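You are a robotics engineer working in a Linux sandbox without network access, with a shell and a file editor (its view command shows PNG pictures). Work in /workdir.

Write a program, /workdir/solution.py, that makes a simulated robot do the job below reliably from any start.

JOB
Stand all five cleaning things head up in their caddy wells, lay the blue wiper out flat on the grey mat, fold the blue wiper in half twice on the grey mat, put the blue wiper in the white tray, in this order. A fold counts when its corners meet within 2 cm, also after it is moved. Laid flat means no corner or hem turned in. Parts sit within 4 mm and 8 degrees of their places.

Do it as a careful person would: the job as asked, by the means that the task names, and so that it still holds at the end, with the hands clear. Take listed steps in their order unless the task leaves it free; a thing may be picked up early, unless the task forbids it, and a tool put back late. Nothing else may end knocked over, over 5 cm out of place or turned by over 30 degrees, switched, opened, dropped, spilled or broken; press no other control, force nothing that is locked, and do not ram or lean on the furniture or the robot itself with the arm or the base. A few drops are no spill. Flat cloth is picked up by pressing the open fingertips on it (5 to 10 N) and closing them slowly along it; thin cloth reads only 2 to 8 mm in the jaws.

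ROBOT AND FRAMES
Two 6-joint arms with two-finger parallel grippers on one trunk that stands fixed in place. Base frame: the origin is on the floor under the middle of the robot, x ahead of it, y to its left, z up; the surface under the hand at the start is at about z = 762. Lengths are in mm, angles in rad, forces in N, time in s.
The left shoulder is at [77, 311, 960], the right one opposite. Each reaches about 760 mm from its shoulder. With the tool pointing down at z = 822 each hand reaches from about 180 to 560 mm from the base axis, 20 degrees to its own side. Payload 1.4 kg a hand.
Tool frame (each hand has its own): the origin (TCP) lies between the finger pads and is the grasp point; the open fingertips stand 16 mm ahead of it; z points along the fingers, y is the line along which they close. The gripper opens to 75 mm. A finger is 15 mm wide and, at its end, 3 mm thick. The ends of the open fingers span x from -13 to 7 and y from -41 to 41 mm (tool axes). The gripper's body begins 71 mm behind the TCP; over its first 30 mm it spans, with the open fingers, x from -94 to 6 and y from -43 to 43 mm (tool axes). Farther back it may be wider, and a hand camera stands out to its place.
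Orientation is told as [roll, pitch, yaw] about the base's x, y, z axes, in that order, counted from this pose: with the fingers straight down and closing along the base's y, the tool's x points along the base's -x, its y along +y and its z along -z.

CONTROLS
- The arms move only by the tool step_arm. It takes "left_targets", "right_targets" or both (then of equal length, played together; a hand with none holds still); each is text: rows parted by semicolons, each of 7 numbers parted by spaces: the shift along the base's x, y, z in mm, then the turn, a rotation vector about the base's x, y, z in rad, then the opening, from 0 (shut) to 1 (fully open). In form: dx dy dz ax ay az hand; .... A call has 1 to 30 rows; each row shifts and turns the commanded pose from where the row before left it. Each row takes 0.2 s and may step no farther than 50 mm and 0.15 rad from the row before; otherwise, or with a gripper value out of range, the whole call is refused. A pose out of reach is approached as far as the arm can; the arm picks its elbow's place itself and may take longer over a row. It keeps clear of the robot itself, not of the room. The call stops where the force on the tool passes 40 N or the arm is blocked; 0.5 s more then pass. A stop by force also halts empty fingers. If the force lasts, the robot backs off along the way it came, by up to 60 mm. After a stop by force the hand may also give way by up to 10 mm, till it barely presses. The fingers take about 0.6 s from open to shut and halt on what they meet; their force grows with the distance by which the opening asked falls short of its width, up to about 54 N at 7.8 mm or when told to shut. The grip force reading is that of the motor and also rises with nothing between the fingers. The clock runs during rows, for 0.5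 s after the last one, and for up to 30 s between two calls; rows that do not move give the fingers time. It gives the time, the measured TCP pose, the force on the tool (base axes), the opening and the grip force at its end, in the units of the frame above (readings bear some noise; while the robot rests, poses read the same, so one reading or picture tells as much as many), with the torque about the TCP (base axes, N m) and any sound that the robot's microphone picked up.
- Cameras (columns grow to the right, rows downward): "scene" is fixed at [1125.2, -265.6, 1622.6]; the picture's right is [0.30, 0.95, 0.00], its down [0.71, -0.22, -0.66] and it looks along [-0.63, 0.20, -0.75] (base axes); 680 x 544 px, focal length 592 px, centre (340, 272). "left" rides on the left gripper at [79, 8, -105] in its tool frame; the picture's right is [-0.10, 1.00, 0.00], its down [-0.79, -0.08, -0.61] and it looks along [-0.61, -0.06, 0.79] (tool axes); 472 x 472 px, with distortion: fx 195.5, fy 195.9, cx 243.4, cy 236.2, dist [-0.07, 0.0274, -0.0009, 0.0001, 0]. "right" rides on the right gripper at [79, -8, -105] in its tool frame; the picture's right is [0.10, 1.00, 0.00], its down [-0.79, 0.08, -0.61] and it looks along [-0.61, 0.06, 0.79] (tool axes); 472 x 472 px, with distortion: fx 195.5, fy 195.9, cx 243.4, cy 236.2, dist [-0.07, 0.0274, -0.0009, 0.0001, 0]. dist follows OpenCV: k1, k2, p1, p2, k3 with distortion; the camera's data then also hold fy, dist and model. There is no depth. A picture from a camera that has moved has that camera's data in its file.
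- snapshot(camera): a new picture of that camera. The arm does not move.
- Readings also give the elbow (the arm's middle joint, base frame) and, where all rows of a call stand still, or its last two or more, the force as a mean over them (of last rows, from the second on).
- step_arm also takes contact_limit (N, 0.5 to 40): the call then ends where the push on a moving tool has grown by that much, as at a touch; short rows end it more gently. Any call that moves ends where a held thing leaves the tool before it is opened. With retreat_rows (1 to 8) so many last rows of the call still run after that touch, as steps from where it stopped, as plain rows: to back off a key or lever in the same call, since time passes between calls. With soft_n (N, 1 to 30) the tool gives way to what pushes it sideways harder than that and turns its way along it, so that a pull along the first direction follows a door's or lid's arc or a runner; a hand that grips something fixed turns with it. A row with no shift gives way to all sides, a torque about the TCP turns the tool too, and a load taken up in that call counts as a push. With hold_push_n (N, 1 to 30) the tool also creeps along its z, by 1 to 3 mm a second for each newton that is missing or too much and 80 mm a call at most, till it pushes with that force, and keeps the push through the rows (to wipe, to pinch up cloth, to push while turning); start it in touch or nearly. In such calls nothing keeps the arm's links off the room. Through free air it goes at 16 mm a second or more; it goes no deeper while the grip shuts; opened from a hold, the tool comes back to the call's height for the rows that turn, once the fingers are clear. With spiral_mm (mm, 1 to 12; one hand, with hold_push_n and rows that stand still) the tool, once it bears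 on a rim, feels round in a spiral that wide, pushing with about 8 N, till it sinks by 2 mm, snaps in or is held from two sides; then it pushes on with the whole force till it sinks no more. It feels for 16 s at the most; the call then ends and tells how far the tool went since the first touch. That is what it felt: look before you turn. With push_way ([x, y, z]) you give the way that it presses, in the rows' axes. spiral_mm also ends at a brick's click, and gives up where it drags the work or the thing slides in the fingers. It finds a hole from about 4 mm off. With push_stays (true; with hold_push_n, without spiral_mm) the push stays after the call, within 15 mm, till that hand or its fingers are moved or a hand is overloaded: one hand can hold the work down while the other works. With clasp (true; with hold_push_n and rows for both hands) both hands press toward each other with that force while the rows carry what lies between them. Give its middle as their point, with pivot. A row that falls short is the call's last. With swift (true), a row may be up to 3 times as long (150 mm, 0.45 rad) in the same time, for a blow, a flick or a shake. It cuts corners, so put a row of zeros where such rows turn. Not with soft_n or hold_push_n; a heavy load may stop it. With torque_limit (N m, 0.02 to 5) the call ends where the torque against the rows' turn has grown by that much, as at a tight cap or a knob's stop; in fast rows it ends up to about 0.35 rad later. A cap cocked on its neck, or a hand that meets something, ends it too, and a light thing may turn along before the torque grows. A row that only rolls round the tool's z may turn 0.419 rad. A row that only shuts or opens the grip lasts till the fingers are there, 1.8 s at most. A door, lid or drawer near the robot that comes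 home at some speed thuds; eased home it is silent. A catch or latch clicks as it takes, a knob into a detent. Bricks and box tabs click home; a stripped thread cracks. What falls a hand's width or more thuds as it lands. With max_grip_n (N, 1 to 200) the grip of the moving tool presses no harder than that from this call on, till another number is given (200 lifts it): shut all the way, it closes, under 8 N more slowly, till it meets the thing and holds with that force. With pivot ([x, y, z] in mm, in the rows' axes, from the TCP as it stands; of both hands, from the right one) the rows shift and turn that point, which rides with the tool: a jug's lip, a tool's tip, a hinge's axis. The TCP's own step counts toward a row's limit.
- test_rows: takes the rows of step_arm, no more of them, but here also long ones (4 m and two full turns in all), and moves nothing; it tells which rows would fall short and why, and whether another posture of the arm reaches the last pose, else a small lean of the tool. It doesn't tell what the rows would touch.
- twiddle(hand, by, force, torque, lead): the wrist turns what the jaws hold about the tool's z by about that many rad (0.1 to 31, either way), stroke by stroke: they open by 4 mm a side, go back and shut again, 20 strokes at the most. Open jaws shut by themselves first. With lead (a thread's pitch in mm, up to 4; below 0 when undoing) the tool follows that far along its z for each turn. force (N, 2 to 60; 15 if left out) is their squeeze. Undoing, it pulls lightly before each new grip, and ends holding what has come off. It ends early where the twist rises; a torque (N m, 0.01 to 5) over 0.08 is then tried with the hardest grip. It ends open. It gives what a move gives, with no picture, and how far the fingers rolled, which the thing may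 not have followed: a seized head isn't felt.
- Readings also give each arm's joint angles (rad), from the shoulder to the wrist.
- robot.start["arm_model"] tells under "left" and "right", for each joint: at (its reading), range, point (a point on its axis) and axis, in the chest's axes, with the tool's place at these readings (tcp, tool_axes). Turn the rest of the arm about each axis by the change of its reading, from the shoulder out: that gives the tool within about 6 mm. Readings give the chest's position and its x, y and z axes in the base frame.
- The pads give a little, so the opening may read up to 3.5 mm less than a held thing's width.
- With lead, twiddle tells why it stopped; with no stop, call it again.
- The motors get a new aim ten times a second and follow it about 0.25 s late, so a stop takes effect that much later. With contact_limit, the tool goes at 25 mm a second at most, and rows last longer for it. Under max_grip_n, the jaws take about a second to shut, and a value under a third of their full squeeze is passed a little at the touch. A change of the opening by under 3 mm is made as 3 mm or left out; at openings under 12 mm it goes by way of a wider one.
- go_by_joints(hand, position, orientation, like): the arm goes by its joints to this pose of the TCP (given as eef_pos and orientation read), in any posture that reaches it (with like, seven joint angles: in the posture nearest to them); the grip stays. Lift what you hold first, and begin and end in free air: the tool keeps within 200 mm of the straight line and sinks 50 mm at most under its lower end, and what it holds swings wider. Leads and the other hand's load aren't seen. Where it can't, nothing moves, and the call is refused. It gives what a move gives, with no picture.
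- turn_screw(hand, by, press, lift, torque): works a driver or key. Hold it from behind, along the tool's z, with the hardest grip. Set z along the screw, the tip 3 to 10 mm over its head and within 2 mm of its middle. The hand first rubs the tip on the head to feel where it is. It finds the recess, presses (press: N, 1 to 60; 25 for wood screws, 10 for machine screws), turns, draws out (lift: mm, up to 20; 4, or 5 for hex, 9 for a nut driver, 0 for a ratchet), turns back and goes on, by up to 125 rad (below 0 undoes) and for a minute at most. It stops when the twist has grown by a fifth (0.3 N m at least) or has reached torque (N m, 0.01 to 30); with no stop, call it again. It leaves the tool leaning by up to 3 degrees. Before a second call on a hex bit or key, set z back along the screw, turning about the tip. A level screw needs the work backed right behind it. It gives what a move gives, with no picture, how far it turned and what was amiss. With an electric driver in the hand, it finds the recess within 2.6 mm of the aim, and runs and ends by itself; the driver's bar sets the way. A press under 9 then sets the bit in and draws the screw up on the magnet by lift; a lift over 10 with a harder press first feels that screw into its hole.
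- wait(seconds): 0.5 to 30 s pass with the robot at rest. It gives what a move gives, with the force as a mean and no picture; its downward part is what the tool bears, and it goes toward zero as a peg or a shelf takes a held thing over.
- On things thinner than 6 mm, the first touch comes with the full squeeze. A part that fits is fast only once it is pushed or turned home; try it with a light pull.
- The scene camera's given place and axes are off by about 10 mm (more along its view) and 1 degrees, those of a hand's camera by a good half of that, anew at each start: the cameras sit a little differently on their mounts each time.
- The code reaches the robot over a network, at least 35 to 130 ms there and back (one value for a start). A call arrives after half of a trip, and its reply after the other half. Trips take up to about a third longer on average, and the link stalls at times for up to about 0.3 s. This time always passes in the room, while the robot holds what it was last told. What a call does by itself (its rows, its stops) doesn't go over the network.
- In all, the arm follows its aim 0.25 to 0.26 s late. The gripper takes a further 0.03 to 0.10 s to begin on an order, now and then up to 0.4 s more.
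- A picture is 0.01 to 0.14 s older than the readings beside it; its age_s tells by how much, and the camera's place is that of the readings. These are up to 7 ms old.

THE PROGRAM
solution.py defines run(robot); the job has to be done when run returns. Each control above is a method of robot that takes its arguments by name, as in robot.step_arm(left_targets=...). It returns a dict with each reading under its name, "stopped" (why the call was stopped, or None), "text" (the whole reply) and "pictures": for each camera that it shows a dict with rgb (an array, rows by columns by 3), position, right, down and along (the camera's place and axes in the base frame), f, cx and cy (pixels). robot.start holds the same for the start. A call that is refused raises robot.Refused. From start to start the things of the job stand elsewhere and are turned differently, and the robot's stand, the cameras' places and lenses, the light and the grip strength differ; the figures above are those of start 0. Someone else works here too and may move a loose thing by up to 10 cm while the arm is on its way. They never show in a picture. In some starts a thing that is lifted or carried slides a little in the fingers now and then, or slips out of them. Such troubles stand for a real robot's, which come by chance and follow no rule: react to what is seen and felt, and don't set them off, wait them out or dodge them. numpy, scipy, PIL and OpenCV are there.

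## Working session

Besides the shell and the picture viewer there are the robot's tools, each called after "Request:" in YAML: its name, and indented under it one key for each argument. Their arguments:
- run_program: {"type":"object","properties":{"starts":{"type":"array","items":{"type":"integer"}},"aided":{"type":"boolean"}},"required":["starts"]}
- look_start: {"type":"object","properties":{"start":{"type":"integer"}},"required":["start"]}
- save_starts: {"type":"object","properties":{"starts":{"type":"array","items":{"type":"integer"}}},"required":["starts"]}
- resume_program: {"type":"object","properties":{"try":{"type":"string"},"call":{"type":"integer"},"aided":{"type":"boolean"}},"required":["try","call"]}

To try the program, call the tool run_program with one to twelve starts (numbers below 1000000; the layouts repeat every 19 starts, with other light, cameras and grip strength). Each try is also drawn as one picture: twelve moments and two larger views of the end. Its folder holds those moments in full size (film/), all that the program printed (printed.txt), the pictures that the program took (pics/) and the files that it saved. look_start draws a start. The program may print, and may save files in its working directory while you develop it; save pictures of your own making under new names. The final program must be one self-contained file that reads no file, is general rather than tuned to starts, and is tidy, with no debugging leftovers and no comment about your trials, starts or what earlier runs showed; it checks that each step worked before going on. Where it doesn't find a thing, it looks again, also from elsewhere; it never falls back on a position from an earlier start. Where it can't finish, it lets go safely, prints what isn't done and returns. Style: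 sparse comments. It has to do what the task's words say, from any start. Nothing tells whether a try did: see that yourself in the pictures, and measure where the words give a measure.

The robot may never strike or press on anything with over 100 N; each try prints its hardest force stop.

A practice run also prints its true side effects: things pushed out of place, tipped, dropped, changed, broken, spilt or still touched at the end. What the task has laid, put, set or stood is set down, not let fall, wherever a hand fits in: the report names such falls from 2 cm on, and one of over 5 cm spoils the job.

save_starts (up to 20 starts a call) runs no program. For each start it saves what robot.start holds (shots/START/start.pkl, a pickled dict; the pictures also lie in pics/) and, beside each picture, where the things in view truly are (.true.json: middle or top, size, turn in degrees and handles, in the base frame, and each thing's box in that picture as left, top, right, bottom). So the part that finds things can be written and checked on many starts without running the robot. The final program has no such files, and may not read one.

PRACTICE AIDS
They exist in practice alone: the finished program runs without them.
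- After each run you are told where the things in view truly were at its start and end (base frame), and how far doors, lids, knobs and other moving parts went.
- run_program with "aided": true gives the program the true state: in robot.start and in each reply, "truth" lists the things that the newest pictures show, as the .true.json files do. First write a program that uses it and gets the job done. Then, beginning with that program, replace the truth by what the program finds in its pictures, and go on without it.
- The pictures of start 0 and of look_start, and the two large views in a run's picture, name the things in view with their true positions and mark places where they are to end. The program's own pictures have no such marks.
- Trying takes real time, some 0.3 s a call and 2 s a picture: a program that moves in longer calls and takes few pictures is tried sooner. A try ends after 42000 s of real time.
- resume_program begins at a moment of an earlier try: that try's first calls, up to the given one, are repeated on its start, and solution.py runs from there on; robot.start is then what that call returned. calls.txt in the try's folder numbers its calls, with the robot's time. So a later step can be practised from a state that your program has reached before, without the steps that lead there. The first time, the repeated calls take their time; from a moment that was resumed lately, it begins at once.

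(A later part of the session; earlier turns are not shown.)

```bash
cd /workdir && cat src/cloth.py
```

```text
SIDE = 294.0
# The fingertips close along `out`; with a share of 1 only the finger on that side travels.
Pinch = namedtuple("Pinch", "point out width share force tilt", defaults=(0.0, 8.5, 0.0))


def upright(yaw):
    return tool_pose((0, 0, 0), yaw)


def yaw_of(T):
    return bearing(level(T[:3, 1])) - np.pi / 2


class Wiper:
    """Spreads, folds and puts away the blue wiper."""

    def __init__(self, rig):
        self.rig, self.left, self.right = rig, rig.left, rig.right
        self.mat = rig.mat.pose[:3, 3]
        self.sideways = {arm: -arm.sign * np.pi / 2 for arm in (self.right, self.left)}
        self.sheet, self.holds = None, {}
        self.random, self.doubt = np.random.default_rng(0), 0

    def survey(self, z=MAT_TOP):
        self.rig.park(*(arm for arm in self.rig.arms.values() if arm not in self.holds))
        STATE["tag"] = "survey"  #DBG
        self.sheet = Sheet(self.rig.look("scene"), [body for name, body in self.rig.solids.items() if name != "tray"], z)
        report(self)  #DBG
        return self.sheet

    def stances(self, arm, pinch, facing):
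        """Ways for this hand to make the pinch, best first: cost and the poses above, at and after it."""
        found = []
        yaws = bearing(pinch.out) + vec(-1, 1) * np.pi / 2
        for yaw in yaws if facing is None else yaws[np.cos(yaws - facing) > 0]:
            for lean in (0, 0.1, -0.1, 0.2, -0.2, 0.3, -0.3, 0.4, -0.4, 0.5, 0.6, 0.7):
                T = at_tip(pinch.point, rot(pinch.tilt * np.cross(Z, pinch.out)) @ tool_pose((0, 0, 0), yaw, lean, yaw)[:3, :3])
                poses = np.array([shifted(T, 65 * Z), T, shifted(T, -pinch.out * pinch.share * pinch.width / 2)])
                if arm.reaches(poses, 0.08).all() and arm.reaches(arm.pushing(T, -pinch.force * Z), 0) and room(arm.balls(poses, pinch.width), self.rig.solids.values()).min() > 8:
                    found.append((abs(lean) + 0.1 * abs(arm.joints_for(T)[5]), poses))
        return sorted(found, key=lambda stance: stance[0])

    def choose(self, pinches, yaws=None):
        options = [[(cost, arm, poses) for cost, poses in self.stances(arm, pinch, (yaws or {}).get(arm))] for arm, pinch in pinches.items()]
        holding = [arm.balls([arm.aim]) for arm in self.holds if arm not in pinches]
        for choice in sorted(itertools.product(*options), key=lambda choice: sum(option[0] for option in choice)):
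            balls = [arm.balls(poses, 45) for _, arm, poses in choice] + holding
            if len(balls) == 1 or apart(*balls).min() > 22:
                return {arm: poses for _, arm, poses in choice}
        return None

    def approach(self, aim, arms, yaws):
        """Brings the hands over the places that aim(sheet) names, and corrects these by a look from there."""
        rig, wanted = self.rig, lambda: {arm: pinch for arm, pinch in aim(self.sheet).items() if arm in arms}
        pinches = wanted()
        poses = self.choose(pinches, yaws)
        for _ in range(3):
            if not poses:
                raise Trouble("the hands can't get at the blue wiper")
            for arm, pinch in pinches.items():
                rig.travel(arm, poses[arm][0], pinch.width / 75)
            STATE["tag"] = "hover"  #DBG
            for arm, pinch in pinches.items():
                self.sheet.refine(rig.learn(arm), pinch.point)
            planned, pinches = pinches, wanted()
            log("refined", [pinches[arm].point - planned[arm].point for arm in pinches])  #DBG
            poses = self.choose(pinches, {arm: yaw_of(poses[arm][1]) for arm in poses})
            if poses and all(norm(pinches[arm].point - planned[arm].point) < 25 for arm in pinches):
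                return pinches, poses
        raise Trouble("the blue wiper isn't where it was seen")

    def take(self, aim, yaws=None):
        arms = list(aim(self.sheet))
        for harder in range(3):
            pinches, poses = self.approach(aim, arms, yaws)
            self.pinch({arm: pinch._replace(force=pinch.force + harder) for arm, pinch in pinches.items()}, poses)
            arms = [arm for arm in arms if arm.gap < 0.5]
            if not arms:
                return
            for arm in arms:
                del self.holds[arm]
        raise Trouble("the fingers don't get hold of the blue wiper")

    def lower(self, goals, height=12):
        """Comes down to just over the poses; gives how far each hand has to aim aside to get there."""
        above = {arm: shifted(goal, height * Z) for arm, goal in goals.items()}
        self.rig.move(above, 20)
        self.rig.settle(above, 2.0, 2)
        return {arm: level(tip_of(arm.aim) - tip_of(above[arm])) for arm in goals}

    def pinch(self, pinches, poses):
        rig, lags = self.rig, self.lower({arm: poses[arm][1] for arm in poses})
        pushes = {arm: [shifted(arm.pushing(T, -pinch.force * Z), lags[arm]) for T in [poses[arm][1], *between(*poses[arm][1:], 7)]]
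                  for arm, pinch in pinches.items()}
        self.holds.update({arm: (pinches[arm], poses[arm][2]) for arm in poses})
        rig.move({arm: [shifted(poses[arm][1], lags[arm]), pushes[arm][0]] for arm in poses}, 8)
        STATE["tag"] = "pressed"; [(rig.look(arm.side), log("pressed", arm.side, arm.tip - pinches[arm].point, arm.force)) for arm in poses]  #DBG
        for rows in (7, 2, 2):
            closing = {arm: np.linspace(arm.opening, 0, rows + 1)[1:] for arm in poses}
            if rig.play({arm: path[-rows:] for arm, path in pushes.items()}, closing):
                break
        rig.grip({arm: 0.0 for arm in poses})
        rig.move({arm: shifted(poses[arm][2], 25 * Z) for arm in poses}, 12)
        STATE["tag"] = "lifted"; [(rig.look(arm.side), log("lifted", arm.side, "GAP", arm.gap)) for arm in poses]  #DBG

    def check_holds(self):
        if any(arm.gap < 0.5 for arm in self.holds):
            raise Trouble("the fingers don't hold the blue wiper")

    def route(self, goals, speed=20, square=False, starts=None):
        return {arm: leaned(arm, path, square) for arm, path in self.rig.plan(goals, speed, starts).items()}

    def carry(self, goals, speed=20, square=False):
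        paths = self.route(goals, speed, square)
        if not self.rig.allows(paths, -4):
            raise Trouble("there is no room to carry the blue wiper")
        if not self.rig.play(paths):
            raise Trouble("the arms were stopped with the blue wiper")
        self.check_holds()

    def first_allowed(self, options, square=False, margin=10):
        """The first of these lists of poses that the arms can follow."""
        for goals in options:
            if self.rig.allows(self.route(goals, 45, square, {arm: poses[0] for arm, poses in goals.items()}), margin):
                return goals
        raise Trouble("there is no room to lay the blue wiper down")

    def unpinch(self, *arms):
        """Opens the fingers along the surface, which draws the pleat between them flat again."""
        rig, paths, openings = self.rig, {}, {}
        for arm in arms or self.holds:
            pinch, taken = self.holds[arm]
            out = unit(level(arm.aim[:3, :3] @ taken[:3, :3].T @ pinch.out))
            down = shifted(arm.aim, (pinch.point[2] - tip_of(arm.aim)[2]) * Z)
            paths[arm] = [arm.pushing(shifted(down, out * pinch.share * pinch.width * k / 16), -4 * Z) for k in (0, 0, *range(9))]
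            openings[arm] = np.r_[0, 0, np.linspace(0, pinch.width / 75, 9)]
        rig.play(paths, openings)
        STATE["tag"] = "opened"; [rig.look(arm.side) for arm in paths]  #DBG
        self.withdraw(*paths)

    def withdraw(self, *arms):
        openings = {arm: np.maximum(arm.opening, (0, 0, 0.3, 0.6)) for arm in arms}
        self.rig.play({arm: leaned(arm, between(arm.aim, shifted(arm.aim, 60 * Z), 4)) for arm in arms}, openings)
        for arm in arms:
            del self.holds[arm]

    def let_go(self):
        """Leaves the wiper to one hand, which lays it down over the mat."""
        rig, arms = self.rig, sorted(self.holds, key=lambda arm: (arm.gap > 0.5, -arm.sign))
        for arm in arms:
            if arm is arms[-1] and arm.gap > 0.5 and arm.tip[2] > MAT_TOP + 40:
                spots = (vec(0, -30, max(arm.tip[2] - MAT_TOP, 200)), vec(-20, 60, 60), vec(-30, 130, 12))
                rig.play(self.route({arm: [at_tip(self.place() + spot * vec(1, arm.sign, 1), upright(0)) for spot in spots]}, 25))
            rig.grip({arm: 0.5}, 3)
            rig.play(self.route({arm: shifted(arm.aim, vec(0, 30 * arm.sign, 50))}, 15))
            del self.holds[arm]
            rig.park(arm)

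    def tighten(self, square, slack=14):
        """Moves the hands apart until the cloth between them is taut; gives their distance."""
        for _ in range(14):
            way = unit(level(self.left.tip - self.right.tip))
            self.carry({arm: shifted(arm.aim, way * arm.sign * 8) for arm in self.holds}, square=square)
            span = norm(self.left.tip - self.right.tip)
            if norm(tip_of(self.left.aim) - tip_of(self.right.aim)) - span > slack:
                break
        log("span %.0f" % span, self.left.force, self.right.force)  #DBG
        return span

    @staticmethod
    def at_corner(corner, depth=42):
        return Pinch(corner.point + depth * corner.inward, np.cross(Z, corner.inward), 50)

    def trail_out(self):
        """Lifts the wiper by a corner with the right hand and trails it to the right; the corner opposite lies bare at the left."""
        arm = self.right
        tips = sorted(self.sheet.corners, key=lambda corner: 25 * corner.angle - corner.point[1] + self.random.normal(0, self.doubt))
        for tip in tips:
            yaws = {arm: bearing(-tip.inward)}
            if self.choose({arm: self.at_corner(tip)}, yaws):
                break
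        judge(self, "drag", tip.point)  #DBG
        self.take(lambda sheet: {arm: self.at_corner(sheet.corner_near(tip.point))}, yaws)
        first = min(self.mat[1] + 110, 120)
        steps = ((-160, 400, 0.6), (10, 415, 0.2), (-70, 375, -0.2), (-340, 50, -1.2), (-380, 20, -1.2), (-440, 12, -1.2))
        trail = self.first_allowed({arm: [arm.aim, shifted(arm.aim, 120 * Z)]
                                    + [at_tip(vec(self.mat[0] - back, first - less + y, MAT_TOP + z), upright(yaw)) for y, z, yaw in steps]}
                                   for less in (0, 30, 60) for back in (80, 110, 140))
        self.carry(trail, 25)

    def lay(self, way, yaws, square, aside=(0, 0)):
        """Hangs the wiper taut between the hands and draws it down on the mat, going ahead (1) or back (-1)."""
        def poses(spots, span):
            splays = [np.interp(spot[2] - MAT_TOP, (40, 250), (0, 0.25)) for spot in spots]
            return {arm: [at_tip(spot + arm.sign * span / 2 * Y, rot(-arm.sign * splay * X) @ upright(yaws[arm])[:3, :3])
                          for spot, splay in zip(spots, splays)] for arm in yaws}

        span, middle = norm(self.left.tip - self.right.tip), vec(400, self.mat[1] - 15, MAT_TOP)
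        rises = (poses([middle + vec(dx, 0, z), middle + 320 * Z], span) for z in (200, 120) for dx in (0, 50, -50))
        rise = self.first_allowed(({arm: [arm.aim, shifted(arm.aim, 50 * Z), *path] for arm, path in rise.items()} for rise in rises), square, 0)
        self.carry(rise, 25, square)
        span = self.tighten(square)
        STATE["tag"] = "hang"; self.rig.look("scene")  #DBG
        shifts = ((0, 0), (15, 0), (-15, 0), (0, -15), (30, 0), (-30, 0), (-15, -25), (15, -25), (0, -50))
        steps = lambda drag: ((SIDE + drag, SIDE + 2), (SIDE + drag - 70, SIDE - 26), (drag - 10, 45), (drag - 45, 20), (0, 6))
        lays = self.first_allowed((poses([self.place(dx, dy) + vec(*aside, 0) + vec(way * (SIDE / 2 - 10 - back), 0, z) for back, z in steps(drag)], span)
                                   for drag in (100, 80, 60) for dx, dy in shifts), square, 5)
        self.carry(lays, 20, square)
        STATE["tag"] = "down"; self.rig.look("scene")  #DBG

    @staticmethod
    def along_edge(sheet, corner, run, way):
        """A pinch on the edge this far from a corner, going counter-clockwise (1) or clockwise (-1)."""
        ahead = sheet.ring[(corner.index + way * int(max(run, 80) / sheet.CELL)) % len(sheet.ring)]
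        along = unit(ahead - corner.point)
        inward = way * np.cross(Z, along)
        return Pinch(sheet.edge_point(corner.point + run * along, -inward) + 11 * inward, -along, 45, run < 60)

    def lay_doubled(self):
        """Hangs the wiper from a line beside its diagonal, which lays it doubled with one whole hem bare."""
        left, right = self.left, self.right
        self.trail_out()
        tip = max(self.survey().corners, key=lambda corner: corner.point[1] - 15 * corner.angle)
        judge(self, "tip", tip.point)  #DBG
        self.take(lambda sheet: {left: self.along_edge(sheet, sheet.corner_near(tip.point), 70, 1)})
        turn = np.pi / 2 - bearing(left.tip - right.tip)
        self.lay(-1, {right: np.clip(yaw_of(right.aim), -1.1, 1.1), left: np.clip(wrap(yaw_of(left.aim) + turn), -1.9, 1.1)}, False,
                 (np.clip(430 - self.mat[0], -30, 0), np.clip(-0.5 * self.mat[1], -20, 20) - 20))
        self.unpinch()

    def place(self, dx=0, dy=0):
        """Where on the mat the wiper is to lie: within easy reach, and away from the caddy."""
        caddy = self.rig.solids["caddy"]
        crowded = caddy.gap(self.mat + np.outer(np.linspace(-150, 150, 7), X) + vec(0, SIDE / 2, 10)).min() < 110
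        return self.mat + vec(np.clip(430 - self.mat[0], -15, 15) + dx, (-28 if crowded else np.clip(-self.mat[1], -12, 12)) + dy, 0)

    def pair(self, first, second):
        """Pinches at two points that close along the line between them."""
        right, left = sorted((first, second), key=lambda point: point[1])
        share = np.clip((norm(left - right) - 165) / 45, 0, 1)
        return {self.right: Pinch(right, unit(right - left), 45, share), self.left: Pinch(left, unit(left - right), 45, share)}

    def at_hem(self, sheet, first, second):
        """Pinches on the edge between two corners, which follow each other counter-clockwise."""
        first, second = (sheet.corner_near(point).point for point in (first, second))
        along = unit(second - first)
        edges = [sheet.edge_point(point, np.cross(along, Z)) for point in (first + 31 * along, second - 31 * along)]
        return self.pair(*(edge + 11 * np.cross(Z, along) for edge in edges))

    def hems(self, trailed, doubled):
        """Pairs of corners that may be the ends of a hem, the likeliest first. What trailed farthest is a true corner."""
        sheet, found = self.sheet, []
        for a, b in itertools.permutations(sheet.corners, 2):
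            along, edge = b.point - a.point, sheet.stretch(a.index, b.index)
            bulge = np.cross(edge - a.point, unit(along))[:, 2]
            if 200 < norm(along) < SIDE + 30 and len(edge) * sheet.CELL < 1.4 * norm(along) and abs(unit(along)[1]) > 0.4:
                lags = (sheet.ring @ trailed).max() - np.array([a.point, b.point]) @ trailed
                cost = (abs(norm(along) - SIDE) / 50 + bulge.max() / 15 - bulge.min() / 40 + lags.min() / 30 + lags.max() / 200
                        + sum(max(0, corner.angle - 1.7) for corner in (a, b)) * 2 + doubled * (along[0] > 0))
                found.append((cost, a.point, b.point))
        return sorted(found, key=lambda hem: hem[0])

    def on_mat(self, margin=0):
        return (np.abs(apply(inv(self.rig.mat.pose), self.sheet.ring)[:, :2]) < MAT_HALF - margin).all()

    def nearer_first(self, point):
        return sorted(self.rig.arms.values(), key=lambda arm: -arm.sign * point[1])

    def examine(self, corners):
        """Improves the outline round these corners by a close look at each."""
        rig = self.rig
        for corner in sorted(corners, key=lambda corner: -corner[0]):
            arm = self.nearer_first(corner)[0]
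            far = corner[0] > self.sheet.middle[0]
            goals = (leaned(arm, at_tip(corner + vec(-20 if far else 75, 0, z), upright(0)))[0] for z in (60, 100, 140))
            goal = next((goal for goal in goals if room(arm.balls([goal], 75), rig.solids.values()).min() > 12), None)
            if goal is not None:
                if apart(arm.balls([goal], 75), rig.other(arm).balls([rig.other(arm).aim])).min() < 60:
                    rig.park(rig.other(arm))
                rig.travel(arm, goal, 1.0)
                STATE["tag"] = "examine"  #DBG
                self.sheet.refine(rig.learn(arm), corner, 130)

    def stance(self, pinch, arms):
        return next(((arm, stances[0][1]) for arm in arms if (stances := self.stances(arm, pinch, None))), (None, None))

    def iron(self, corner, out, reach):
        """Pins the cloth with one finger, sweeps a turned-up corner outward with the other and presses it down."""
        rig, width, tilt = self.rig, min(75, reach - 6), 0.15
        pinch = Pinch(corner - (reach - width / 2 - 9) * out, out, width, 1 + 18 / width, 4, -tilt)
        arm, poses = self.stance(pinch, self.nearer_first(corner))
        if not arm:
            return
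        _, end, begin = poses
        rig.park(rig.other(arm))
        rig.travel(arm, leaned(arm, shifted(begin, 65 * Z))[0], 0.0)
        STATE["tag"] = "hover"; rig.look(arm.side)  #DBG
        lag = self.lower({arm: begin}, 25)[arm]
        swept = shifted(end, width / 2 * tilt * Z)
        flat = at_tip(tip_of(end), rot((tilt + 0.03) * np.cross(Z, out)) @ end[:3, :3])
        pushes = [arm.pushing(T, -pinch.force * Z) for T in [begin, begin, *between(begin, swept, 8), *between(swept, flat, 3), flat, flat]]
        path = np.array([shifted(T, lag) for T in [*between(shifted(begin, 25 * Z), begin, 3), *pushes]])
        rig.play({arm: leaned(arm, path, True, 0.02)}, {arm: np.r_[[0] * 4, np.linspace(0, 1, 9), [1] * 5] * width / 75})
        STATE["tag"] = "opened"; rig.look(arm.side); log("ironed", arm.tip - tip_of(flat), arm.force)  #DBG
        rig.play(self.route({arm: shifted(arm.aim, 65 * Z)}, 15))

    def flaws(self):
        """How far the spread wiper is from flat: in size, along its hems, and at each corner as seen from two sides."""
        blunt = self.sheet.misfit(SIDE, SIDE)[2]
        self.examine(self.sheet.quad())
        size, stray, closer = self.sheet.misfit(SIDE, SIDE)
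        log("NOTE flaws", round(size), round(stray), blunt.round(), closer.round(), "true", miss_of(self))  #DBG
        return size, stray, np.sort([blunt, closer], 0)

    def across(self, sheet, share):
        """Pinches on the left and right hems, this share of the way from the near corners to the far ones."""
        corners, pinches = sheet.quad(), {}
        for arm, near, far in ((self.right, *corners[:2]), (self.left, *corners[:1:-1])):
            along = unit(far - near)
            out = arm.sign * np.cross(Z, along)
            pinches[arm] = Pinch(sheet.edge_point(near + share * (far - near), out) - 12 * out, along, 42)
        return pinches

    def lay_ridge(self, share):
        """Lifts the wiper by a line from left to right and lays it down doubled along that line, which comes to lie nearest."""
        yaws = self.sideways
        self.take(lambda sheet: self.across(sheet, share), yaws)
        drop, span, middle = share * SIDE, norm(self.left.tip - self.right.tip), (self.left.tip + self.right.tip) / 2

        def poses(spots, span):
            tilts = [np.interp(spot[2] - MAT_TOP, (30, 120), (0.7, 0)) for spot in spots]
            return {arm: [at_tip(spot + arm.sign * span / 2 * Y, rot(-tilt * Y) @ tool_pose((0, 0, 0), yaw, 0.3, yaw)[:3, :3])
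                          for spot, tilt in zip(spots, tilts)] for arm, yaw in yaws.items()}

        self.carry(poses([vec(*middle[:2], MAT_TOP + drop + 10)], span), 20)
        span = self.tighten(False) + 5
        STATE["tag"] = "hang"; self.rig.look("scene"); [self.rig.look(a.side) for a in yaws]  #DBG

        def lay(drag, end):
            steps = ((drop + drag, drop + 5), (drop + drag - 80, drop - 24), (drag - 35, 40), (drag - 70, 20), (0, 7))
            paths = poses([end + vec(back, 0, z) for back, z in steps], span)
            return {arm: [*path, shifted(path[-1], vec(0, 45 * arm.sign, 7))] for arm, path in paths.items()}

        end = vec(max(self.mat[0] - 170, 315), min(self.place()[1], self.mat[1] - np.clip(self.mat[1] / 2, -12, 42)), MAT_TOP)
        paths = self.first_allowed((lay(drag, end + vec(dx, dy, 0)) for drag in (110, 95, 80) for dx in (0, 15, 30) for dy in (0, 15, -10, 30)), False, 4)
        self.carry({arm: path[:-1] for arm, path in paths.items()}, 18)
        STATE["tag"] = "down"; self.rig.look("scene"); [self.rig.look(a.side) for a in yaws]  #DBG
        self.rig.play(self.route({arm: [arm.aim, path[-1]] for arm, path in paths.items()}, 8), dict.fromkeys(paths, 0.2))
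        self.withdraw(*yaws)

    def fold_over(self):
        """Scoops up both layers at one end of the strip and carries them over to the other end."""
        rig, arm, width = self.rig, self.right, 56

        def end_of(sheet, side):
            corners = sheet.quad()
            (near, far), out = corners[:1:-1] if side > 0 else corners[:2], side * unit(corners[2:].sum(0) - corners[:2].sum(0))
            return sheet.edge_point(far + 63 * unit(near - far), out), out

        def scoop(sheet, turn):
            edge, out = end_of(sheet, 1)
            return {arm: Pinch(edge - (width / 2 - 8) * rot(turn * Z) @ out, rot(turn * Z) @ out, width, 1, 10, 0.05)}

        def arc(tilt, R):
            (edge, out), (goal, _) = end_of(self.sheet, 1), end_of(self.sheet, -1)
            span, way = norm(goal - edge) - 42, unit(goal - edge)
            steps = ((55, 50, 0), (90, 75, 0.1), (span / 2 + 25, 88, 0.5), (span - 50, 65, 0.9), (span - 20, 48, 1), (span, 30, 1))
            path = [at_tip(edge + run * way + z * Z, rot(share * tilt * np.cross(Z, way)) @ R) for run, z, share in steps]
            opened = shifted(path[-1], 25 * path[-1][:3, 1] * np.sign(path[-1][2, 1]))
            return [*path, opened, shifted(opened, -45 * opened[:3, 2])]

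        turn = next((turn for turn in (0, 0.15) if len(self.stances(arm, scoop(self.sheet, turn)[arm], 0.0)) > 1), 0.3)
        self.take(lambda sheet: scoop(sheet, turn), {arm: 0.0})
        *path, opened, back = self.first_allowed({arm: arc(tilt, self.holds[arm][1][:3, :3])} for tilt in (1.15, 1.0, 0.85, 0.7, 0.5))[arm]
        self.carry({arm: path}, 15)
        STATE["tag"] = "sc down"; rig.look("scene"); rig.look(arm.side); log("NOTE", arm.side[0], "tilt %.2f" % np.arcsin(abs(arm.pose[2, 1])), arm.tip - tip_of(path[-1]))  #DBG
        rig.play({arm: leaned(arm, between(path[-1], opened, 5))}, {arm: np.linspace(0, 50 / 75, 6)[1:]})
        rig.play(self.route({arm: back}, 10))
        self.withdraw(arm)

    def pat(self, point, out):
        """Presses a curled edge outward and down."""
        pinch = Pinch(point, np.cross(Z, out), 0, 0, 9)
        arm, poses = self.stance(pinch, self.nearer_first(point))
        if arm:
            self.rig.travel(arm, leaned(arm, shifted(poses[0], -25 * out))[0], 0.0)
            down = [shifted(poses[1], 28 * Z - 18 * out), shifted(poses[1], 13 * Z - 5 * out), shifted(poses[1], 4 * Z)]
            self.rig.play({arm: self.rig.plan({arm: down}, 10)[arm] + [arm.pushing(poses[1], (0, 0, -pinch.force))] * 7})
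            self.rig.play(self.route({arm: poses[0]}, 12))

    def put_away(self):
        """Squeezes the stack of corners, which keeps them together, and trails the packet into the tray."""
        rig, arm, tray, depth = self.rig, self.right, self.rig.solids["tray"].pose, 30

        def squeeze(sheet):
            corner = sheet.quad()[1]
            out = unit(corner - sheet.middle)
            return {arm: Pinch(corner - depth * out, np.cross(Z, out), 75)}

        out = unit(self.sheet.quad()[1] - self.sheet.middle)
        self.take(squeeze, {arm: bearing(out)})
        start, floor = tip_of(self.holds[arm][1]), vec(*tray[:2, 3], TABLE + 4)
        at = lambda point, way: at_tip(point, upright(bearing(way)))
        rise = [at(start + 70 * Z - 25 * out, out), at(start + 215 * Z - 110 * out, out)]
        ways = sorted((heading(bearing(tray[:3, 0]) + k * np.pi / 4) for k in (1, 3, 5, 7)), key=lambda way: -way @ out)
        steps = ((170, 215), (160, 170), (90, 100), (30, 35), (0, 6))
        near = unit(level(arm.chain.base - floor))
        self.carry(self.first_allowed(({arm: [arm.aim, *rise] + [at(floor + nearer * near + (SIDE / 8 ** 0.5 - depth - back) * way + z * Z, way) for back, z in steps]}
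                                       for nearer in (0, 12, 24) for way in ways), False, 0), 18)
        STATE["tag"] = "down"; rig.look("scene"); rig.look(arm.side)  #DBG
        rig.grip({arm: 0.8}, 4)
        self.withdraw(arm)

    def lay_square(self, trailed, doubled):
        """Lays the wiper by the hem that trailed; gives the side that trails now."""
        log("hems", [(round(float(h[0]), 1), h[1][:2], h[2][:2]) for h in self.hems(trailed, doubled)[:3]])  #DBG
        yaws = {self.right: 0.0, self.left: 0.0}
        for _, first, second in self.hems(trailed, doubled):
            if self.choose(self.at_hem(self.sheet, first, second), yaws):
                judge(self, "hem", first, second)  #DBG
                self.take(lambda sheet: self.at_hem(sheet, first, second), yaws)
                way = np.sign(second[1] - first[1])
                self.lay(way, yaws, True)
                self.unpinch()
                return -way * X
        return None

    def tidy(self):
        """Irons curled corners; tells whether the wiper then lies flat, and whether a corner is turned under."""
        size, stray, (least, most) = self.flaws()
        if most.max() > 9:
            for corner, blunt in zip(self.sheet.quad(), most):
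                if blunt > 9:
                    self.iron(corner, unit(corner - self.sheet.middle), np.clip(2 * blunt + 15, 52, 81))
            self.survey()
            size, stray, (least, most) = self.flaws()
        under = least.max() > 10 or most.max() > 17
        return size < 11 and stray < 9 and not under and self.on_mat(), under

    def spread(self, trailed=None, lays=0):
        for _ in range(STATE.get("steps", 10)):
            try:
                self.survey()
                checkpoint(self.rig, "spread", trailed=trailed, lays=lays)  #DBG
                fresh = trailed is not None and trailed[0] > 0
                flat, under = self.tidy() if fresh and max(self.sheet.misfit(SIDE, SIDE)[:2]) < 22 else (False, False)
                if flat:
                    return
                if under and self.choose(self.across(self.sheet, 0.69), self.sideways):
                    self.lay_ridge(0.69)
                    trailed, lays = X, 0
                elif trailed is None or lays > 3:
                    self.lay_doubled()
                    trailed, lays = X, 0
                else:
                    trailed, lays = self.lay_square(trailed, not lays), lays + 1
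            except Trouble as trouble:
                log("TROUBLE", trouble, why())  #DBG
                trailed = None if self.holds else trailed
                self.let_go()
            self.doubt = 60
        self.survey()
        raise Trouble("the blue wiper could not be laid flat")
```

```bash
cd /workdir && cat src/rig.py src/arm.py src/space.py
```

```text
class Trouble(Exception):
    """Something that the current step can't cope with."""


def between(A, B, count):
    twist = twist_between(A, B)
    return [nudged(A, twist * (k + 1) / count) for k in range(count)]


def steps_for(A, B, speed):
    twist = twist_between(A, B)
    return max(1, int(np.ceil(max(norm(twist[:3]) / speed, norm(twist[3:]) * 335 / speed))))


def find_square(view, colour, half, z):
    """Pose of the level rectangle of this colour that stands out best from the table, with its score."""
    cell, best = 6.0, (-1.0, None)
    ticks = np.arange(-150, 151) * cell
    for yaw in np.radians(np.arange(-45, 45, 5)):
        frame = pose((450, 0, z), rot(yaw * Z))
        points = apply(frame, np.stack(np.meshgrid(ticks, ticks, [0], indexing="ij"), -1)[:, :, 0])
        own, table = (view.evidence(points, name)[0] for name in (colour, "table"))
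        inner, outer = (tuple(np.round(2 * (np.array(half)[::-1] + more) / cell).astype(int) | 1) for more in (-3, 20))
        total = lambda image, size: cv2.boxFilter(image, -1, size, normalize=False, borderType=cv2.BORDER_CONSTANT)
        ring = (total(table - own, outer) - total(table - own, inner)) / (np.prod(outer) - np.prod(inner))
        score = (total(own - table, inner) / np.prod(inner) + ring) / 2
        at = np.unravel_index(score.argmax(), score.shape)
        if score[at] > best[0]:
            best = (float(score[at]), pose(points[at], frame[:3, :3]))
    return best


class Rig:
    """The robot: motion in true poses, and pictures with true camera poses."""

    def __init__(self, robot):
        self.robot = robot
        self.arms = {side: Arm(robot.start, side) for side in SIDES}
        self.left, self.right = self.arms["left"], self.arms["right"]
        self.gains = {camera: vec(1.06, 1, 1) for camera in ("scene", *SIDES)}
        self.scene_pose = self.mat = None
        self.solids = {}
        self.reply = robot.start

    def other(self, arm):
        return self.right if arm is self.left else self.left

    def note(self, reply):
        self.reply = reply
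        for arm in self.arms.values():
            arm.take(reply)

    def wait(self, seconds):
        self.note(self.robot.wait(seconds=seconds))

    def play(self, paths, openings=None, **options):
        """Plays one row for each true pose; False if the robot stopped or fell short."""
        count = max(len(path) for path in paths.values())
        commands, grips = {}, {}
        for arm, path in paths.items():
            path = np.array(list(path) + [path[-1]] * (count - len(path)))
            joints = arm.joints_for(path)
            if (arm.chain.margin(joints) < min(-0.03, arm.chain.margin(arm.joints) - 0.03)).any():
                raise Trouble(f"a move lies beyond the {arm.side} arm's reach")
            commands[arm] = arm.chain.forward(joints)
            grips[arm] = np.broadcast_to((openings or {}).get(arm, arm.opening), count)
        rows = {arm: [] for arm in paths}
        for k in range(count):
            before = {arm: commands[arm][k - 1] if k else arm.command for arm in paths}
            parts = max(steps_for(before[arm], commands[arm][k], 147 if options.get("swift") else 49) for arm in paths)
            for arm in paths:
                twist = twist_between(before[arm], commands[arm][k]) / parts
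                twist[np.abs(twist) < vec(*[0.02] * 3, *[1e-4] * 3)] = 0
                rows[arm] += [np.r_[twist, grips[arm][k]]] * parts
        for first in range(0, len(rows[arm]), 30):
            batch = {arm: rows[arm][first:first + 30] for arm in paths}
            text = {arm.side + "_targets": ";".join(" ".join(f"{v:.5f}" for v in row) for row in batch[arm]) for arm in paths}
            self.note(self.robot.step_arm(**text, **options))
            stopped = self.reply["stopped"] or any("out of reach" in key for key in self.reply)
            for arm in paths:
                arm.opening = batch[arm][-1][6]
                for row in batch[arm]:
                    arm.command = nudged(arm.command, row[:6])
                if stopped or "hold_push_n" in options or "soft_n" in options:
                    arm.command = arm.reading
                if stopped and np.ptp(grips[arm]):
                    arm.opening = min(1.0, arm.gap / 75)
            if stopped:
                log("stopped", self.reply["stopped"], [self.reply[key] for key in self.reply if "out of reach" in key])  #DBG
                return False
        return True

    def plan(self, goals, speed=40, starts=None):
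        """Straight moves, together, through one pose or a list of poses for each arm."""
        stops = {arm: [starts[arm] if starts else arm.aim, *np.reshape(goal, (-1, 4, 4))] for arm, goal in goals.items()}
        paths = {arm: [] for arm in goals}
        for k in range(1, len(next(iter(stops.values())))):
            count = max(steps_for(way[k - 1], way[k], speed) for way in stops.values())
            for arm, way in stops.items():
                paths[arm] += between(way[k - 1], way[k], count)
        return paths

    def move(self, goals, speed=40, openings=None, **options):
        return self.play(self.plan(goals, speed), openings, **options)

    def clearance(self, paths, gap=None, skip=()):
        """For each row, the least distance of the moving arms from the things, the trunk and each other."""
        solids = [body for name, body in self.solids.items() if name not in skip]
        balls = {arm: arm.balls(paths[arm], gap) if arm in paths else arm.balls([arm.aim]) for arm in self.arms.values()}
        return np.min([apart(*balls.values()) - 10] + [room(balls[arm], solids) for arm in paths], 0)

    def allows(self, paths, margin=6, **options):
        STATE["asked"] = (self, paths, options)  #DBG
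        return all(arm.reaches(path, 0.02).all() for arm, path in paths.items()) and self.clearance(paths, **options).min() > margin

    def travel(self, arm, goal, opening=None):
        """Swings the arm to a pose, over or round what is in the way."""
        if arm.tip[2] < TABLE + 35:
            self.play({arm: leaned(arm, between(arm.aim, shifted(arm.aim, 60 * Z), 3))})
        start, gap = arm.aim, max(arm.gap, 75 * (opening or 0))
        lowest = lambda path: np.min((lambda centres, radii: centres[..., 2] - radii)(*arm.balls(path, gap)), -1)
        floor = min(TABLE + 80, lowest([start, goal]).min() - 3)
        ends = self.clearance({arm: [start, goal]}, gap)
        if ends[1] < -4:
            raise Trouble(f"there is no room for the {arm.side} arm")
        raised = lambda T, z, aside=0: leaned(arm, shifted(T, vec(0, aside * arm.sign, max(0, z - T[2, 3]))))[0]
        ways = [[]] + [[raised(start, z, aside), raised(goal, z, aside)] for aside in (0, 70) for z in (860, 920, 980, 1040)]
        ways += [[raised(start, z), self.rest_pose(arm), raised(goal, z)] for z in (920, 1020)]
        for margin in (min(25, ends.min() - 3), min(8, ends.min() - 5)):
            for way in ways:
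                stops = [start, *way, goal]
                path = np.concatenate([self.joint_path(arm, a, b) for a, b in zip(stops, stops[1:])])
                if self.allows({arm: path}, margin, gap=gap) and lowest(path).min() > floor:
                    if self.play({arm: path}, None if opening is None else {arm: opening}):
                        return
                    raise Trouble(f"the {arm.side} arm was stopped on its way")
        raise Trouble(f"there is no free way for the {arm.side} arm")

    def settle(self, goals, within=1.2, tries=3):
        """Aims beyond the goals by what the joints' friction holds the tools back."""
        for _ in range(tries):
            misses = {arm: level(tip_of(goal) - arm.tip) for arm, goal in goals.items()}
            aims = {arm: [shifted(arm.aim, miss)] for arm, miss in misses.items() if within < norm(miss) < 15}
            if not aims:
                break
            self.play(aims)

    def joint_path(self, arm, start, goal, speed=42):
        first, last = arm.joints_for(np.array([start, goal]))
        rough = arm.tool_at(np.linspace(first, last, 7))
        count = max(steps_for(a, b, speed / 6) for a, b in zip(rough, rough[1:]))
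        return arm.tool_at(np.linspace(first, last, count + 1)[1:])

    def grip(self, openings, rows=1, **options):
        still = {arm: [arm.aim] * rows for arm in openings}
        ramps = {arm: np.linspace(arm.opening, value, rows + 1)[1:] for arm, value in openings.items()}
        return self.play(still, ramps, **options)

    def look(self, camera, picture=None):
        picture = picture or self.robot.snapshot(camera=camera)["pictures"][camera]
        view = View(picture, self.gains[camera])
        view.name = camera
        if camera in self.arms:
            arm = self.arms[camera]
            view.pose = arm.pose @ arm.true_mount()
            for way in (-1, 1):
                view.cover(apply(arm.pose, finger_corners(arm.gap, way)))
        elif self.scene_pose is not None:
            view.pose = self.scene_pose
        for arm in self.arms.values():
            if arm.side != camera and self.scene_pose is not None:
                view.cover_balls(*arm.balls(arm.pose))
        record(self, view, picture)  #DBG
        return view

    def balance(self, view):
        ticks = np.linspace(-0.9, 0.9, 25)
        points = apply(self.mat.pose, np.stack(np.meshgrid(*np.outer(MAT_HALF, ticks), [0]), -1).reshape(-1, 3))
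        pixels = view.project(points)
        colours = view.sample(pixels[view.shows(pixels)])
        colours = colours[likeness(colours, "white") > 0.1]
        if len(colours) > 40:
            grey = np.median(colours, 0)
            self.gains[view.name] = self.gains[view.name] * (140 if view.name == "scene" else grey[1]) / grey

    def find_mat(self):
        """Finds the mat, which then is the landmark for all cameras."""
        view = self.look("scene")
        score, place = find_square(view, "white", MAT_HALF, MAT_TOP)
        self.mat = Body(MAT, place, spread_of((15, 15, 0.01), (0.001, 0.001, 4)))
        self.balance(view)
        view = self.look("scene")
        view.spread = spread_of(10, 0.7)
        align([view], [self.mat], (14, 8, 4, 2, 2))
        self.mat.spread, self.scene_pose = None, view.pose
        return score > 0.3 and self.mat.share > 0.5

    def learn(self, arm):
        """Takes a picture with the hand's camera and improves the arm's model from the mat in it."""
        view = self.look(arm.side)
        self.register(arm, view)
        return view

    def register(self, arm, view):
        view.spread = arm.camera_spread(arm.joints)
        doubt = np.sqrt(np.diag(view.spread))
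        reach = min(40, 3 + 2 * doubt[:3].max() + 450 * doubt[3:].max())
        told = view.pose
        if not arm.sightings:
            view.pose = shifted(told, self.mat.pose[:3, 3] - find_square(view, "white", MAT_HALF, MAT_TOP)[1][:3, 3])
        first = view.pose
        for wider in (1, 2.5):
            view.pose, view.spread = first, view.spread * wider ** 2
            align([view], [self.mat], [r for r in (40, 28, 18, 12, 8, 5) if r <= 1.4 * reach * wider] + [3, 2, 2])
            if self.mat.share > 0.45:
                break
        view.spread = None
        log("register", arm.side, "reach %.0f found %.0f share %.2f" % (reach, self.mat.found, self.mat.share),  #DBG
            twist_between(told, view.pose) * vec(1, 1, 1, 57.3, 57.3, 57.3))  #DBG
        if self.mat.found < 50 or self.mat.share < 0.45:
            view.pose = told
            return False
        if not self.left.sightings + self.right.sightings:
            # The hand knows its place better than the scene camera knows the mat's.
            shift = (arm.reading - view.pose @ inv(arm.mount))[:3, 3] * vec(1, 1, 0)
            view.pose, self.mat.pose, self.scene_pose = (shifted(T, shift) for T in (view.pose, self.mat.pose, self.scene_pose))
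        arm.add_sighting(view, arm.joints)
        arm.calibrate()
        return True

    def calibrate(self, arm):
        """Shows the mat to the hand's camera from several postures."""
        centre, side = self.mat.pose[:3, 3], arm.sign
        looks = [(-20, 20, 235, 0.0, 0.15, 0.0), (10, 110, 200, -0.9, 0.3, -0.6), (30, -40, 180, 0.7, 0.35, 0.0),
                 (110, 90, 190, -1.5, 0.55, 0.0), (-70, 120, 170, -0.5, 0.5, -1.6), (-60, 10, 240, 0.2, 0.55, 0.2),
                 (-40, 170, 230, -1.3, 0.3, 1.0), (230, 30, 155, -0.3, 0.45, -0.3)]
        for x, y, z, yaw, lean, way in looks:
            place = centre + vec(x, y * side, z)
            place[0] = max(place[0], 350)
            for back in range(0, 300, 15):
                goal = tool_pose(place - back * unit((place - arm.chain.base) * vec(1, 1, 0)), yaw * side, lean, way * side)
                if arm.reaches(goal, 0.08):
                    self.play({arm: self.joint_path(arm, arm.aim, goal)}, {arm: 1.0})
                    self.wait(0.5)
                    view = self.look(arm.side)
                    if self.register(arm, view):
                        if len(arm.sightings) == 1:
                            self.balance(view)
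                        arm.add_fingertips(view)
                    break
        if len(arm.sightings) < 3:
            raise Trouble(f"the {arm.side} hand's camera could not be calibrated on the mat")
        arm.calibrate()

    def rest_pose(self, arm):
        return tool_pose((270, 440 * arm.sign, 1010), 0.5 * arm.sign, 0.15, 0.6 * arm.sign)

    def park(self, *arms):
        for arm in arms or sorted(self.arms.values(), key=lambda arm: arm.tip[0]):
            if norm(twist_between(arm.aim, self.rest_pose(arm))) > 5:
                self.travel(arm, self.rest_pose(arm))
FINGERTIP, TIP = vec(5.1, 39.1, 16.0), vec(2, 0, 15)
# A finger is a triangular plate. Along the tool's z: its far edge and its half thickness.
FINGER = [(13.5, -9, 2), (8, -13, 2.5), (1, -19, 3.2), (-7, -26, 4.2), (-16, -35, 5.6), (-27, -48, 7.7),
          (-40, -66, 10.2), (-58, -94, 13.5)]


def hand_balls(gap):
    """Balls (x, y, z, radius) that fill the hand, in the tool frame."""
    balls = [(x, way * (gap / 2 + r), z, r) for z, edge, r in FINGER for way in (-1, 1)
             for x in np.linspace(edge + r, 7 - r, 5)]
    balls += [(x, y, -87, 18) for x in (-82, -57, -32, -8) for y in (-28, 0, 28)]
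    balls += [(-44, 0, z, 31) for z in (-110, -140, -170, -200)]
    return np.array(balls + [(5, 0, -123, 7), (25, 0, -123, 7), (45, 0, -123, 7), (81, 0, -121, 23)], float)


def finger_corners(gap, way):
    """Corners of a solid a little larger than one finger, in the tool frame."""
    sections = [(17.5, -6, 2)] + FINGER
    return np.array([(x, way * (gap / 2 + y), z) for z, edge, r in sections for x in (edge - 1, 9) for y in (-2, 2 * r + 2)])


class Arm:
    """One arm, with a model of how its true pose departs from the readings, learned from its camera."""

    # Joint offsets, base shift and turn, camera shift and turn, sag, play.
    USUAL = np.r_[np.zeros(10), np.radians(-0.6), np.zeros(7), np.radians([0.05, 0.08, 0.4, 0.21, 0.17])]
    DOUBT = np.r_[np.radians([0.5, 0.5, 0.8, 4, 3, 4]), 18, 10, 4, np.radians([0.25, 0.6, 1.2]),
                  4, 4, 9, np.radians([0.45] * 3), np.radians([0.03, 0.06, 0.2, 0.15, 0.12])]
    STIFFNESS = vec(80, 80, 80, 10, 10, 10)

    def __init__(self, start, side):
        self.side, self.sign = side, 1 if side == "left" else -1
        self.chain = Chain(start, side)
        self.error, self.doubt = self.USUAL.copy(), np.diag(self.DOUBT ** 2)
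        self.sightings, self.tips = [], []
        self.opening = 1.0
        self.take(start)
        self.command = self.reading
        self.mount = inv(self.reading) @ View(start["pictures"][side]).told
        self.calibrate()

    def take(self, reply):
        get = lambda key: np.array(reply[f"{self.side}_{key}"], float)
        self.reading = pose(get("eef_pos"), Rotation.from_euler("xyz", get("orientation")).as_matrix() @ TOOL_DOWN)
        self.joints = self.chain.inverse(self.reading)
        self.force, self.gap, self.squeeze = get("contact_force"), float(get("finger_gap")), float(get("finger_force"))

    def slack(self, q, error):
        loads = self.chain.loads(q)
        slack = error[:6] + loads * np.r_[0, error[18:21], 0, 0]
        return slack + np.tanh(loads * 10) * np.r_[0, 0, 0, error[21:23], 0]

    def footing(self, error):
        return nudged(pose(self.chain.base), error[6:12]) @ pose(-self.chain.base)

    def tool_at(self, q, error=None):
        error = self.error if error is None else error
        return self.footing(error) @ self.chain.forward(q + self.slack(q, error))

    def true_mount(self, error=None):
        return self.mount @ nudged(np.eye(4), (self.error if error is None else error)[12:18])

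    def joints_for(self, T):
        q = self.chain.inverse(inv(self.footing(self.error)) @ T)
        return q - self.slack(q - self.slack(q, self.error), self.error)

    def pushing(self, T, force):
        """The aim at which the soft joints make the tool, held up at T, push with this force."""
        q = self.joints_for(T)
        tool, points, axes = self.chain.frames(q)
        torques = (np.cross(apply(tool, TIP) - points, force) * axes).sum(1) / 1000
        return self.tool_at(q + torques / self.STIFFNESS)

    def reaches(self, T, margin=0.04):
        return self.chain.margin(self.joints_for(np.asarray(T))) > margin

    def balls(self, T, gap=None):
        """Centres and radii of balls that fill the hand and the arm at tool poses T."""
        hand = hand_balls(self.gap if gap is None else gap)
        T = np.asarray(T)
        points = self.chain.frames(self.joints_for(T))[1]
        links = [points[..., j, :] * (1 - f) + points[..., j + 1, :] * f for j in (1, 2) for f in (0.2, 0.4, 0.6, 0.8, 1)]
        links = np.stack(links + [points[..., 4, :], points[..., 0, :]], -2) + self.error[6:9]
        centres = hand[:, :3] @ np.swapaxes(T[..., :3, :3], -1, -2) + T[..., None, :3, 3]
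        return np.concatenate([centres, links], -2), np.r_[hand[:, 3], [44] * 10, 60, 50]

    @property
    def pose(self):
        return self.tool_at(self.joints)

    @property
    def aim(self):
        return self.tool_at(self.chain.inverse(self.command))

    @property
    def tip(self):
        return apply(self.pose, TIP)

    def camera_spread(self, q):
        camera = lambda error: self.tool_at(q, error) @ self.true_mount(error)
        now = camera(self.error)
        J = np.array([twist_between(now, camera(self.error + step)) for step in np.diag(self.DOUBT) * 0.01]).T
        J /= self.DOUBT * 0.01
        return J @ self.doubt @ J.T + spread_of(0.7, 0.15)

    def add_sighting(self, view, q):
        noise = spread_of(0.4, 0.1)
        values, vectors = np.linalg.eigh(view.info @ np.linalg.inv(np.eye(6) + noise @ view.info))
        self.sightings.append((q, view.pose, (vectors * np.sqrt(np.maximum(values, 0))).T))

    def add_fingertips(self, view):
        """Measures the points of the open fingers where they stand against the mat."""
        for way in (-1, 1):
            point = FINGERTIP * vec(1, way, 1)
            u, v = np.round(view.pixels(apply(inv(self.true_mount()), point))).astype(int)
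            patch = view.image[v - 24:v + 25, u - 22:u + 23].mean(2)
            dark = cv2.resize(patch, None, fx=4, fy=4, interpolation=cv2.INTER_CUBIC) < 0.68 * np.median(patch[:8])
            rows = np.flatnonzero(dark.any(1))
            if len(rows) and 8 < rows[0] < 170 and np.median(view.map("mat")[v - 24:v + 4, u - 22:u + 23]) > 0.7:
                columns = np.nonzero(dark[rows[0]:rows[0] + 8])[1]
                if np.ptp(columns) < 32:
                    apex = (vec(columns.mean(), rows[0] - 0.5) + 0.5) / 4 - 0.5 + (u - 22, v - 24)
                    self.tips.append((point, apex, view.pixels))

    def calibrate(self):
        # In the middle of its field the grasp point is read nearly right, however the hand is tilted.
        middle = tool_pose((400, 280 * self.sign, 850))
        blank = (self.chain.inverse(middle), np.eye(4), np.zeros((6, 6)))
        q, seen, roots = (np.array(column) for column in zip(blank, *self.sightings))

        def misses(scaled):
            error = self.USUAL + scaled * self.DOUBT
            mount, tools = self.true_mount(error), self.tool_at(q, error)
            cameras = tools @ mount
            turn = Rotation.from_matrix(cameras[:, :3, :3] @ seen[:, :3, :3].transpose(0, 2, 1)).as_rotvec()
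            twist = np.c_[cameras[:, :3, 3] - seen[:, :3, 3], turn]
            tips = [(pixels(apply(inv(mount), point)) - apex) / 0.6 for point, apex, pixels in self.tips]
            return np.r_[(roots @ twist[..., None]).ravel(), np.ravel(tips), (tools[0] - middle)[:3, 3] / 6, scaled]

        first = (self.error - self.USUAL) / self.DOUBT
        fit = optimize.least_squares(misses, first, loss="soft_l1", f_scale=2.5, max_nfev=15)
        self.error = self.USUAL + fit.x * self.DOUBT
        self.doubt = np.linalg.inv(fit.jac.T @ fit.jac + 0.1 * np.eye(len(first))) * np.outer(self.DOUBT, self.DOUBT)
def apart(first, second):
    """Least distance between two arms' balls, for each of their poses."""
    (a, ra), (b, rb) = ((centres[..., radii > 3.5, :], radii[radii > 3.5]) for centres, radii in (first, second))
    squares = (a ** 2).sum(-1)[..., None] + (b ** 2).sum(-1)[..., None, :] - 2 * a @ np.swapaxes(b, -1, -2)
    return (np.sqrt(np.maximum(squares, 0)) - ra[:, None] - rb).min((-1, -2))


def room(balls, solids):
    """Least distance of the balls from the robot's trunk and these bodies, for each pose."""
    centres, radii = balls
    gaps = [(BEAM.gap(centres[..., :-12, :]) - radii[:-12]).min(-1) - 8, BEAM.gap(centres[..., -13, :]) - 48]
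    for solid in solids:
        near = np.linalg.norm(centres - solid.pose[:3, 3], axis=-1) < radii + solid.shape.length + solid.shape.radius + 40
        gap = np.full(near.shape, 200.0)
        gap[near] = solid.gap(centres[near])
        gaps.append((gap - radii).min(-1))
    return np.min(gaps, 0)


def level(v):
    return np.asarray(v) * vec(1, 1, 0)


def tip_of(T):
    return T[..., :3, :3] @ TIP + T[..., :3, 3]


def at_tip(tip, R):
    """Tool poses of orientation R that have the fingertips at this point."""
    place = tip - R[..., :3, :3] @ TIP
    T = np.zeros(place.shape[:-1] + (4, 4))
    T[..., :3, :3], T[..., :3, 3], T[..., 3, 3] = R[..., :3, :3], place, 1
    return T


def leaned(arm, path, square=False, margin=0.1):
    """The poses, leaned outward no more than the arm's reach asks; if square, only about the line of the fingertips."""
    path = np.reshape(path, (-1, 4, 4))
    tips = tip_of(path)
    axes = -path[:, :3, 1] if square else np.cross(unit(level(tips - arm.chain.base)), Z)

    def by(leans):
        turned = Rotation.from_rotvec((axes * leans[..., None]).reshape(-1, 3)).as_matrix()
        return at_tip(tips, turned.reshape(leans.shape + (3, 3)) @ path[:, :3, :3])

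    leans = np.arange(0, 1.5, 0.05)
    margins = arm.chain.margin(arm.joints_for(by(np.tile(leans[:, None], len(path)))))
    least = leans[(np.minimum(margins, margin) - leans[:, None] * 1e-3).argmax(0)]
    if len(path) > 2:
        least[:-1] = ndimage.uniform_filter1d(ndimage.maximum_filter1d(least, 3), 3)[:-1]
    return by(least)
```

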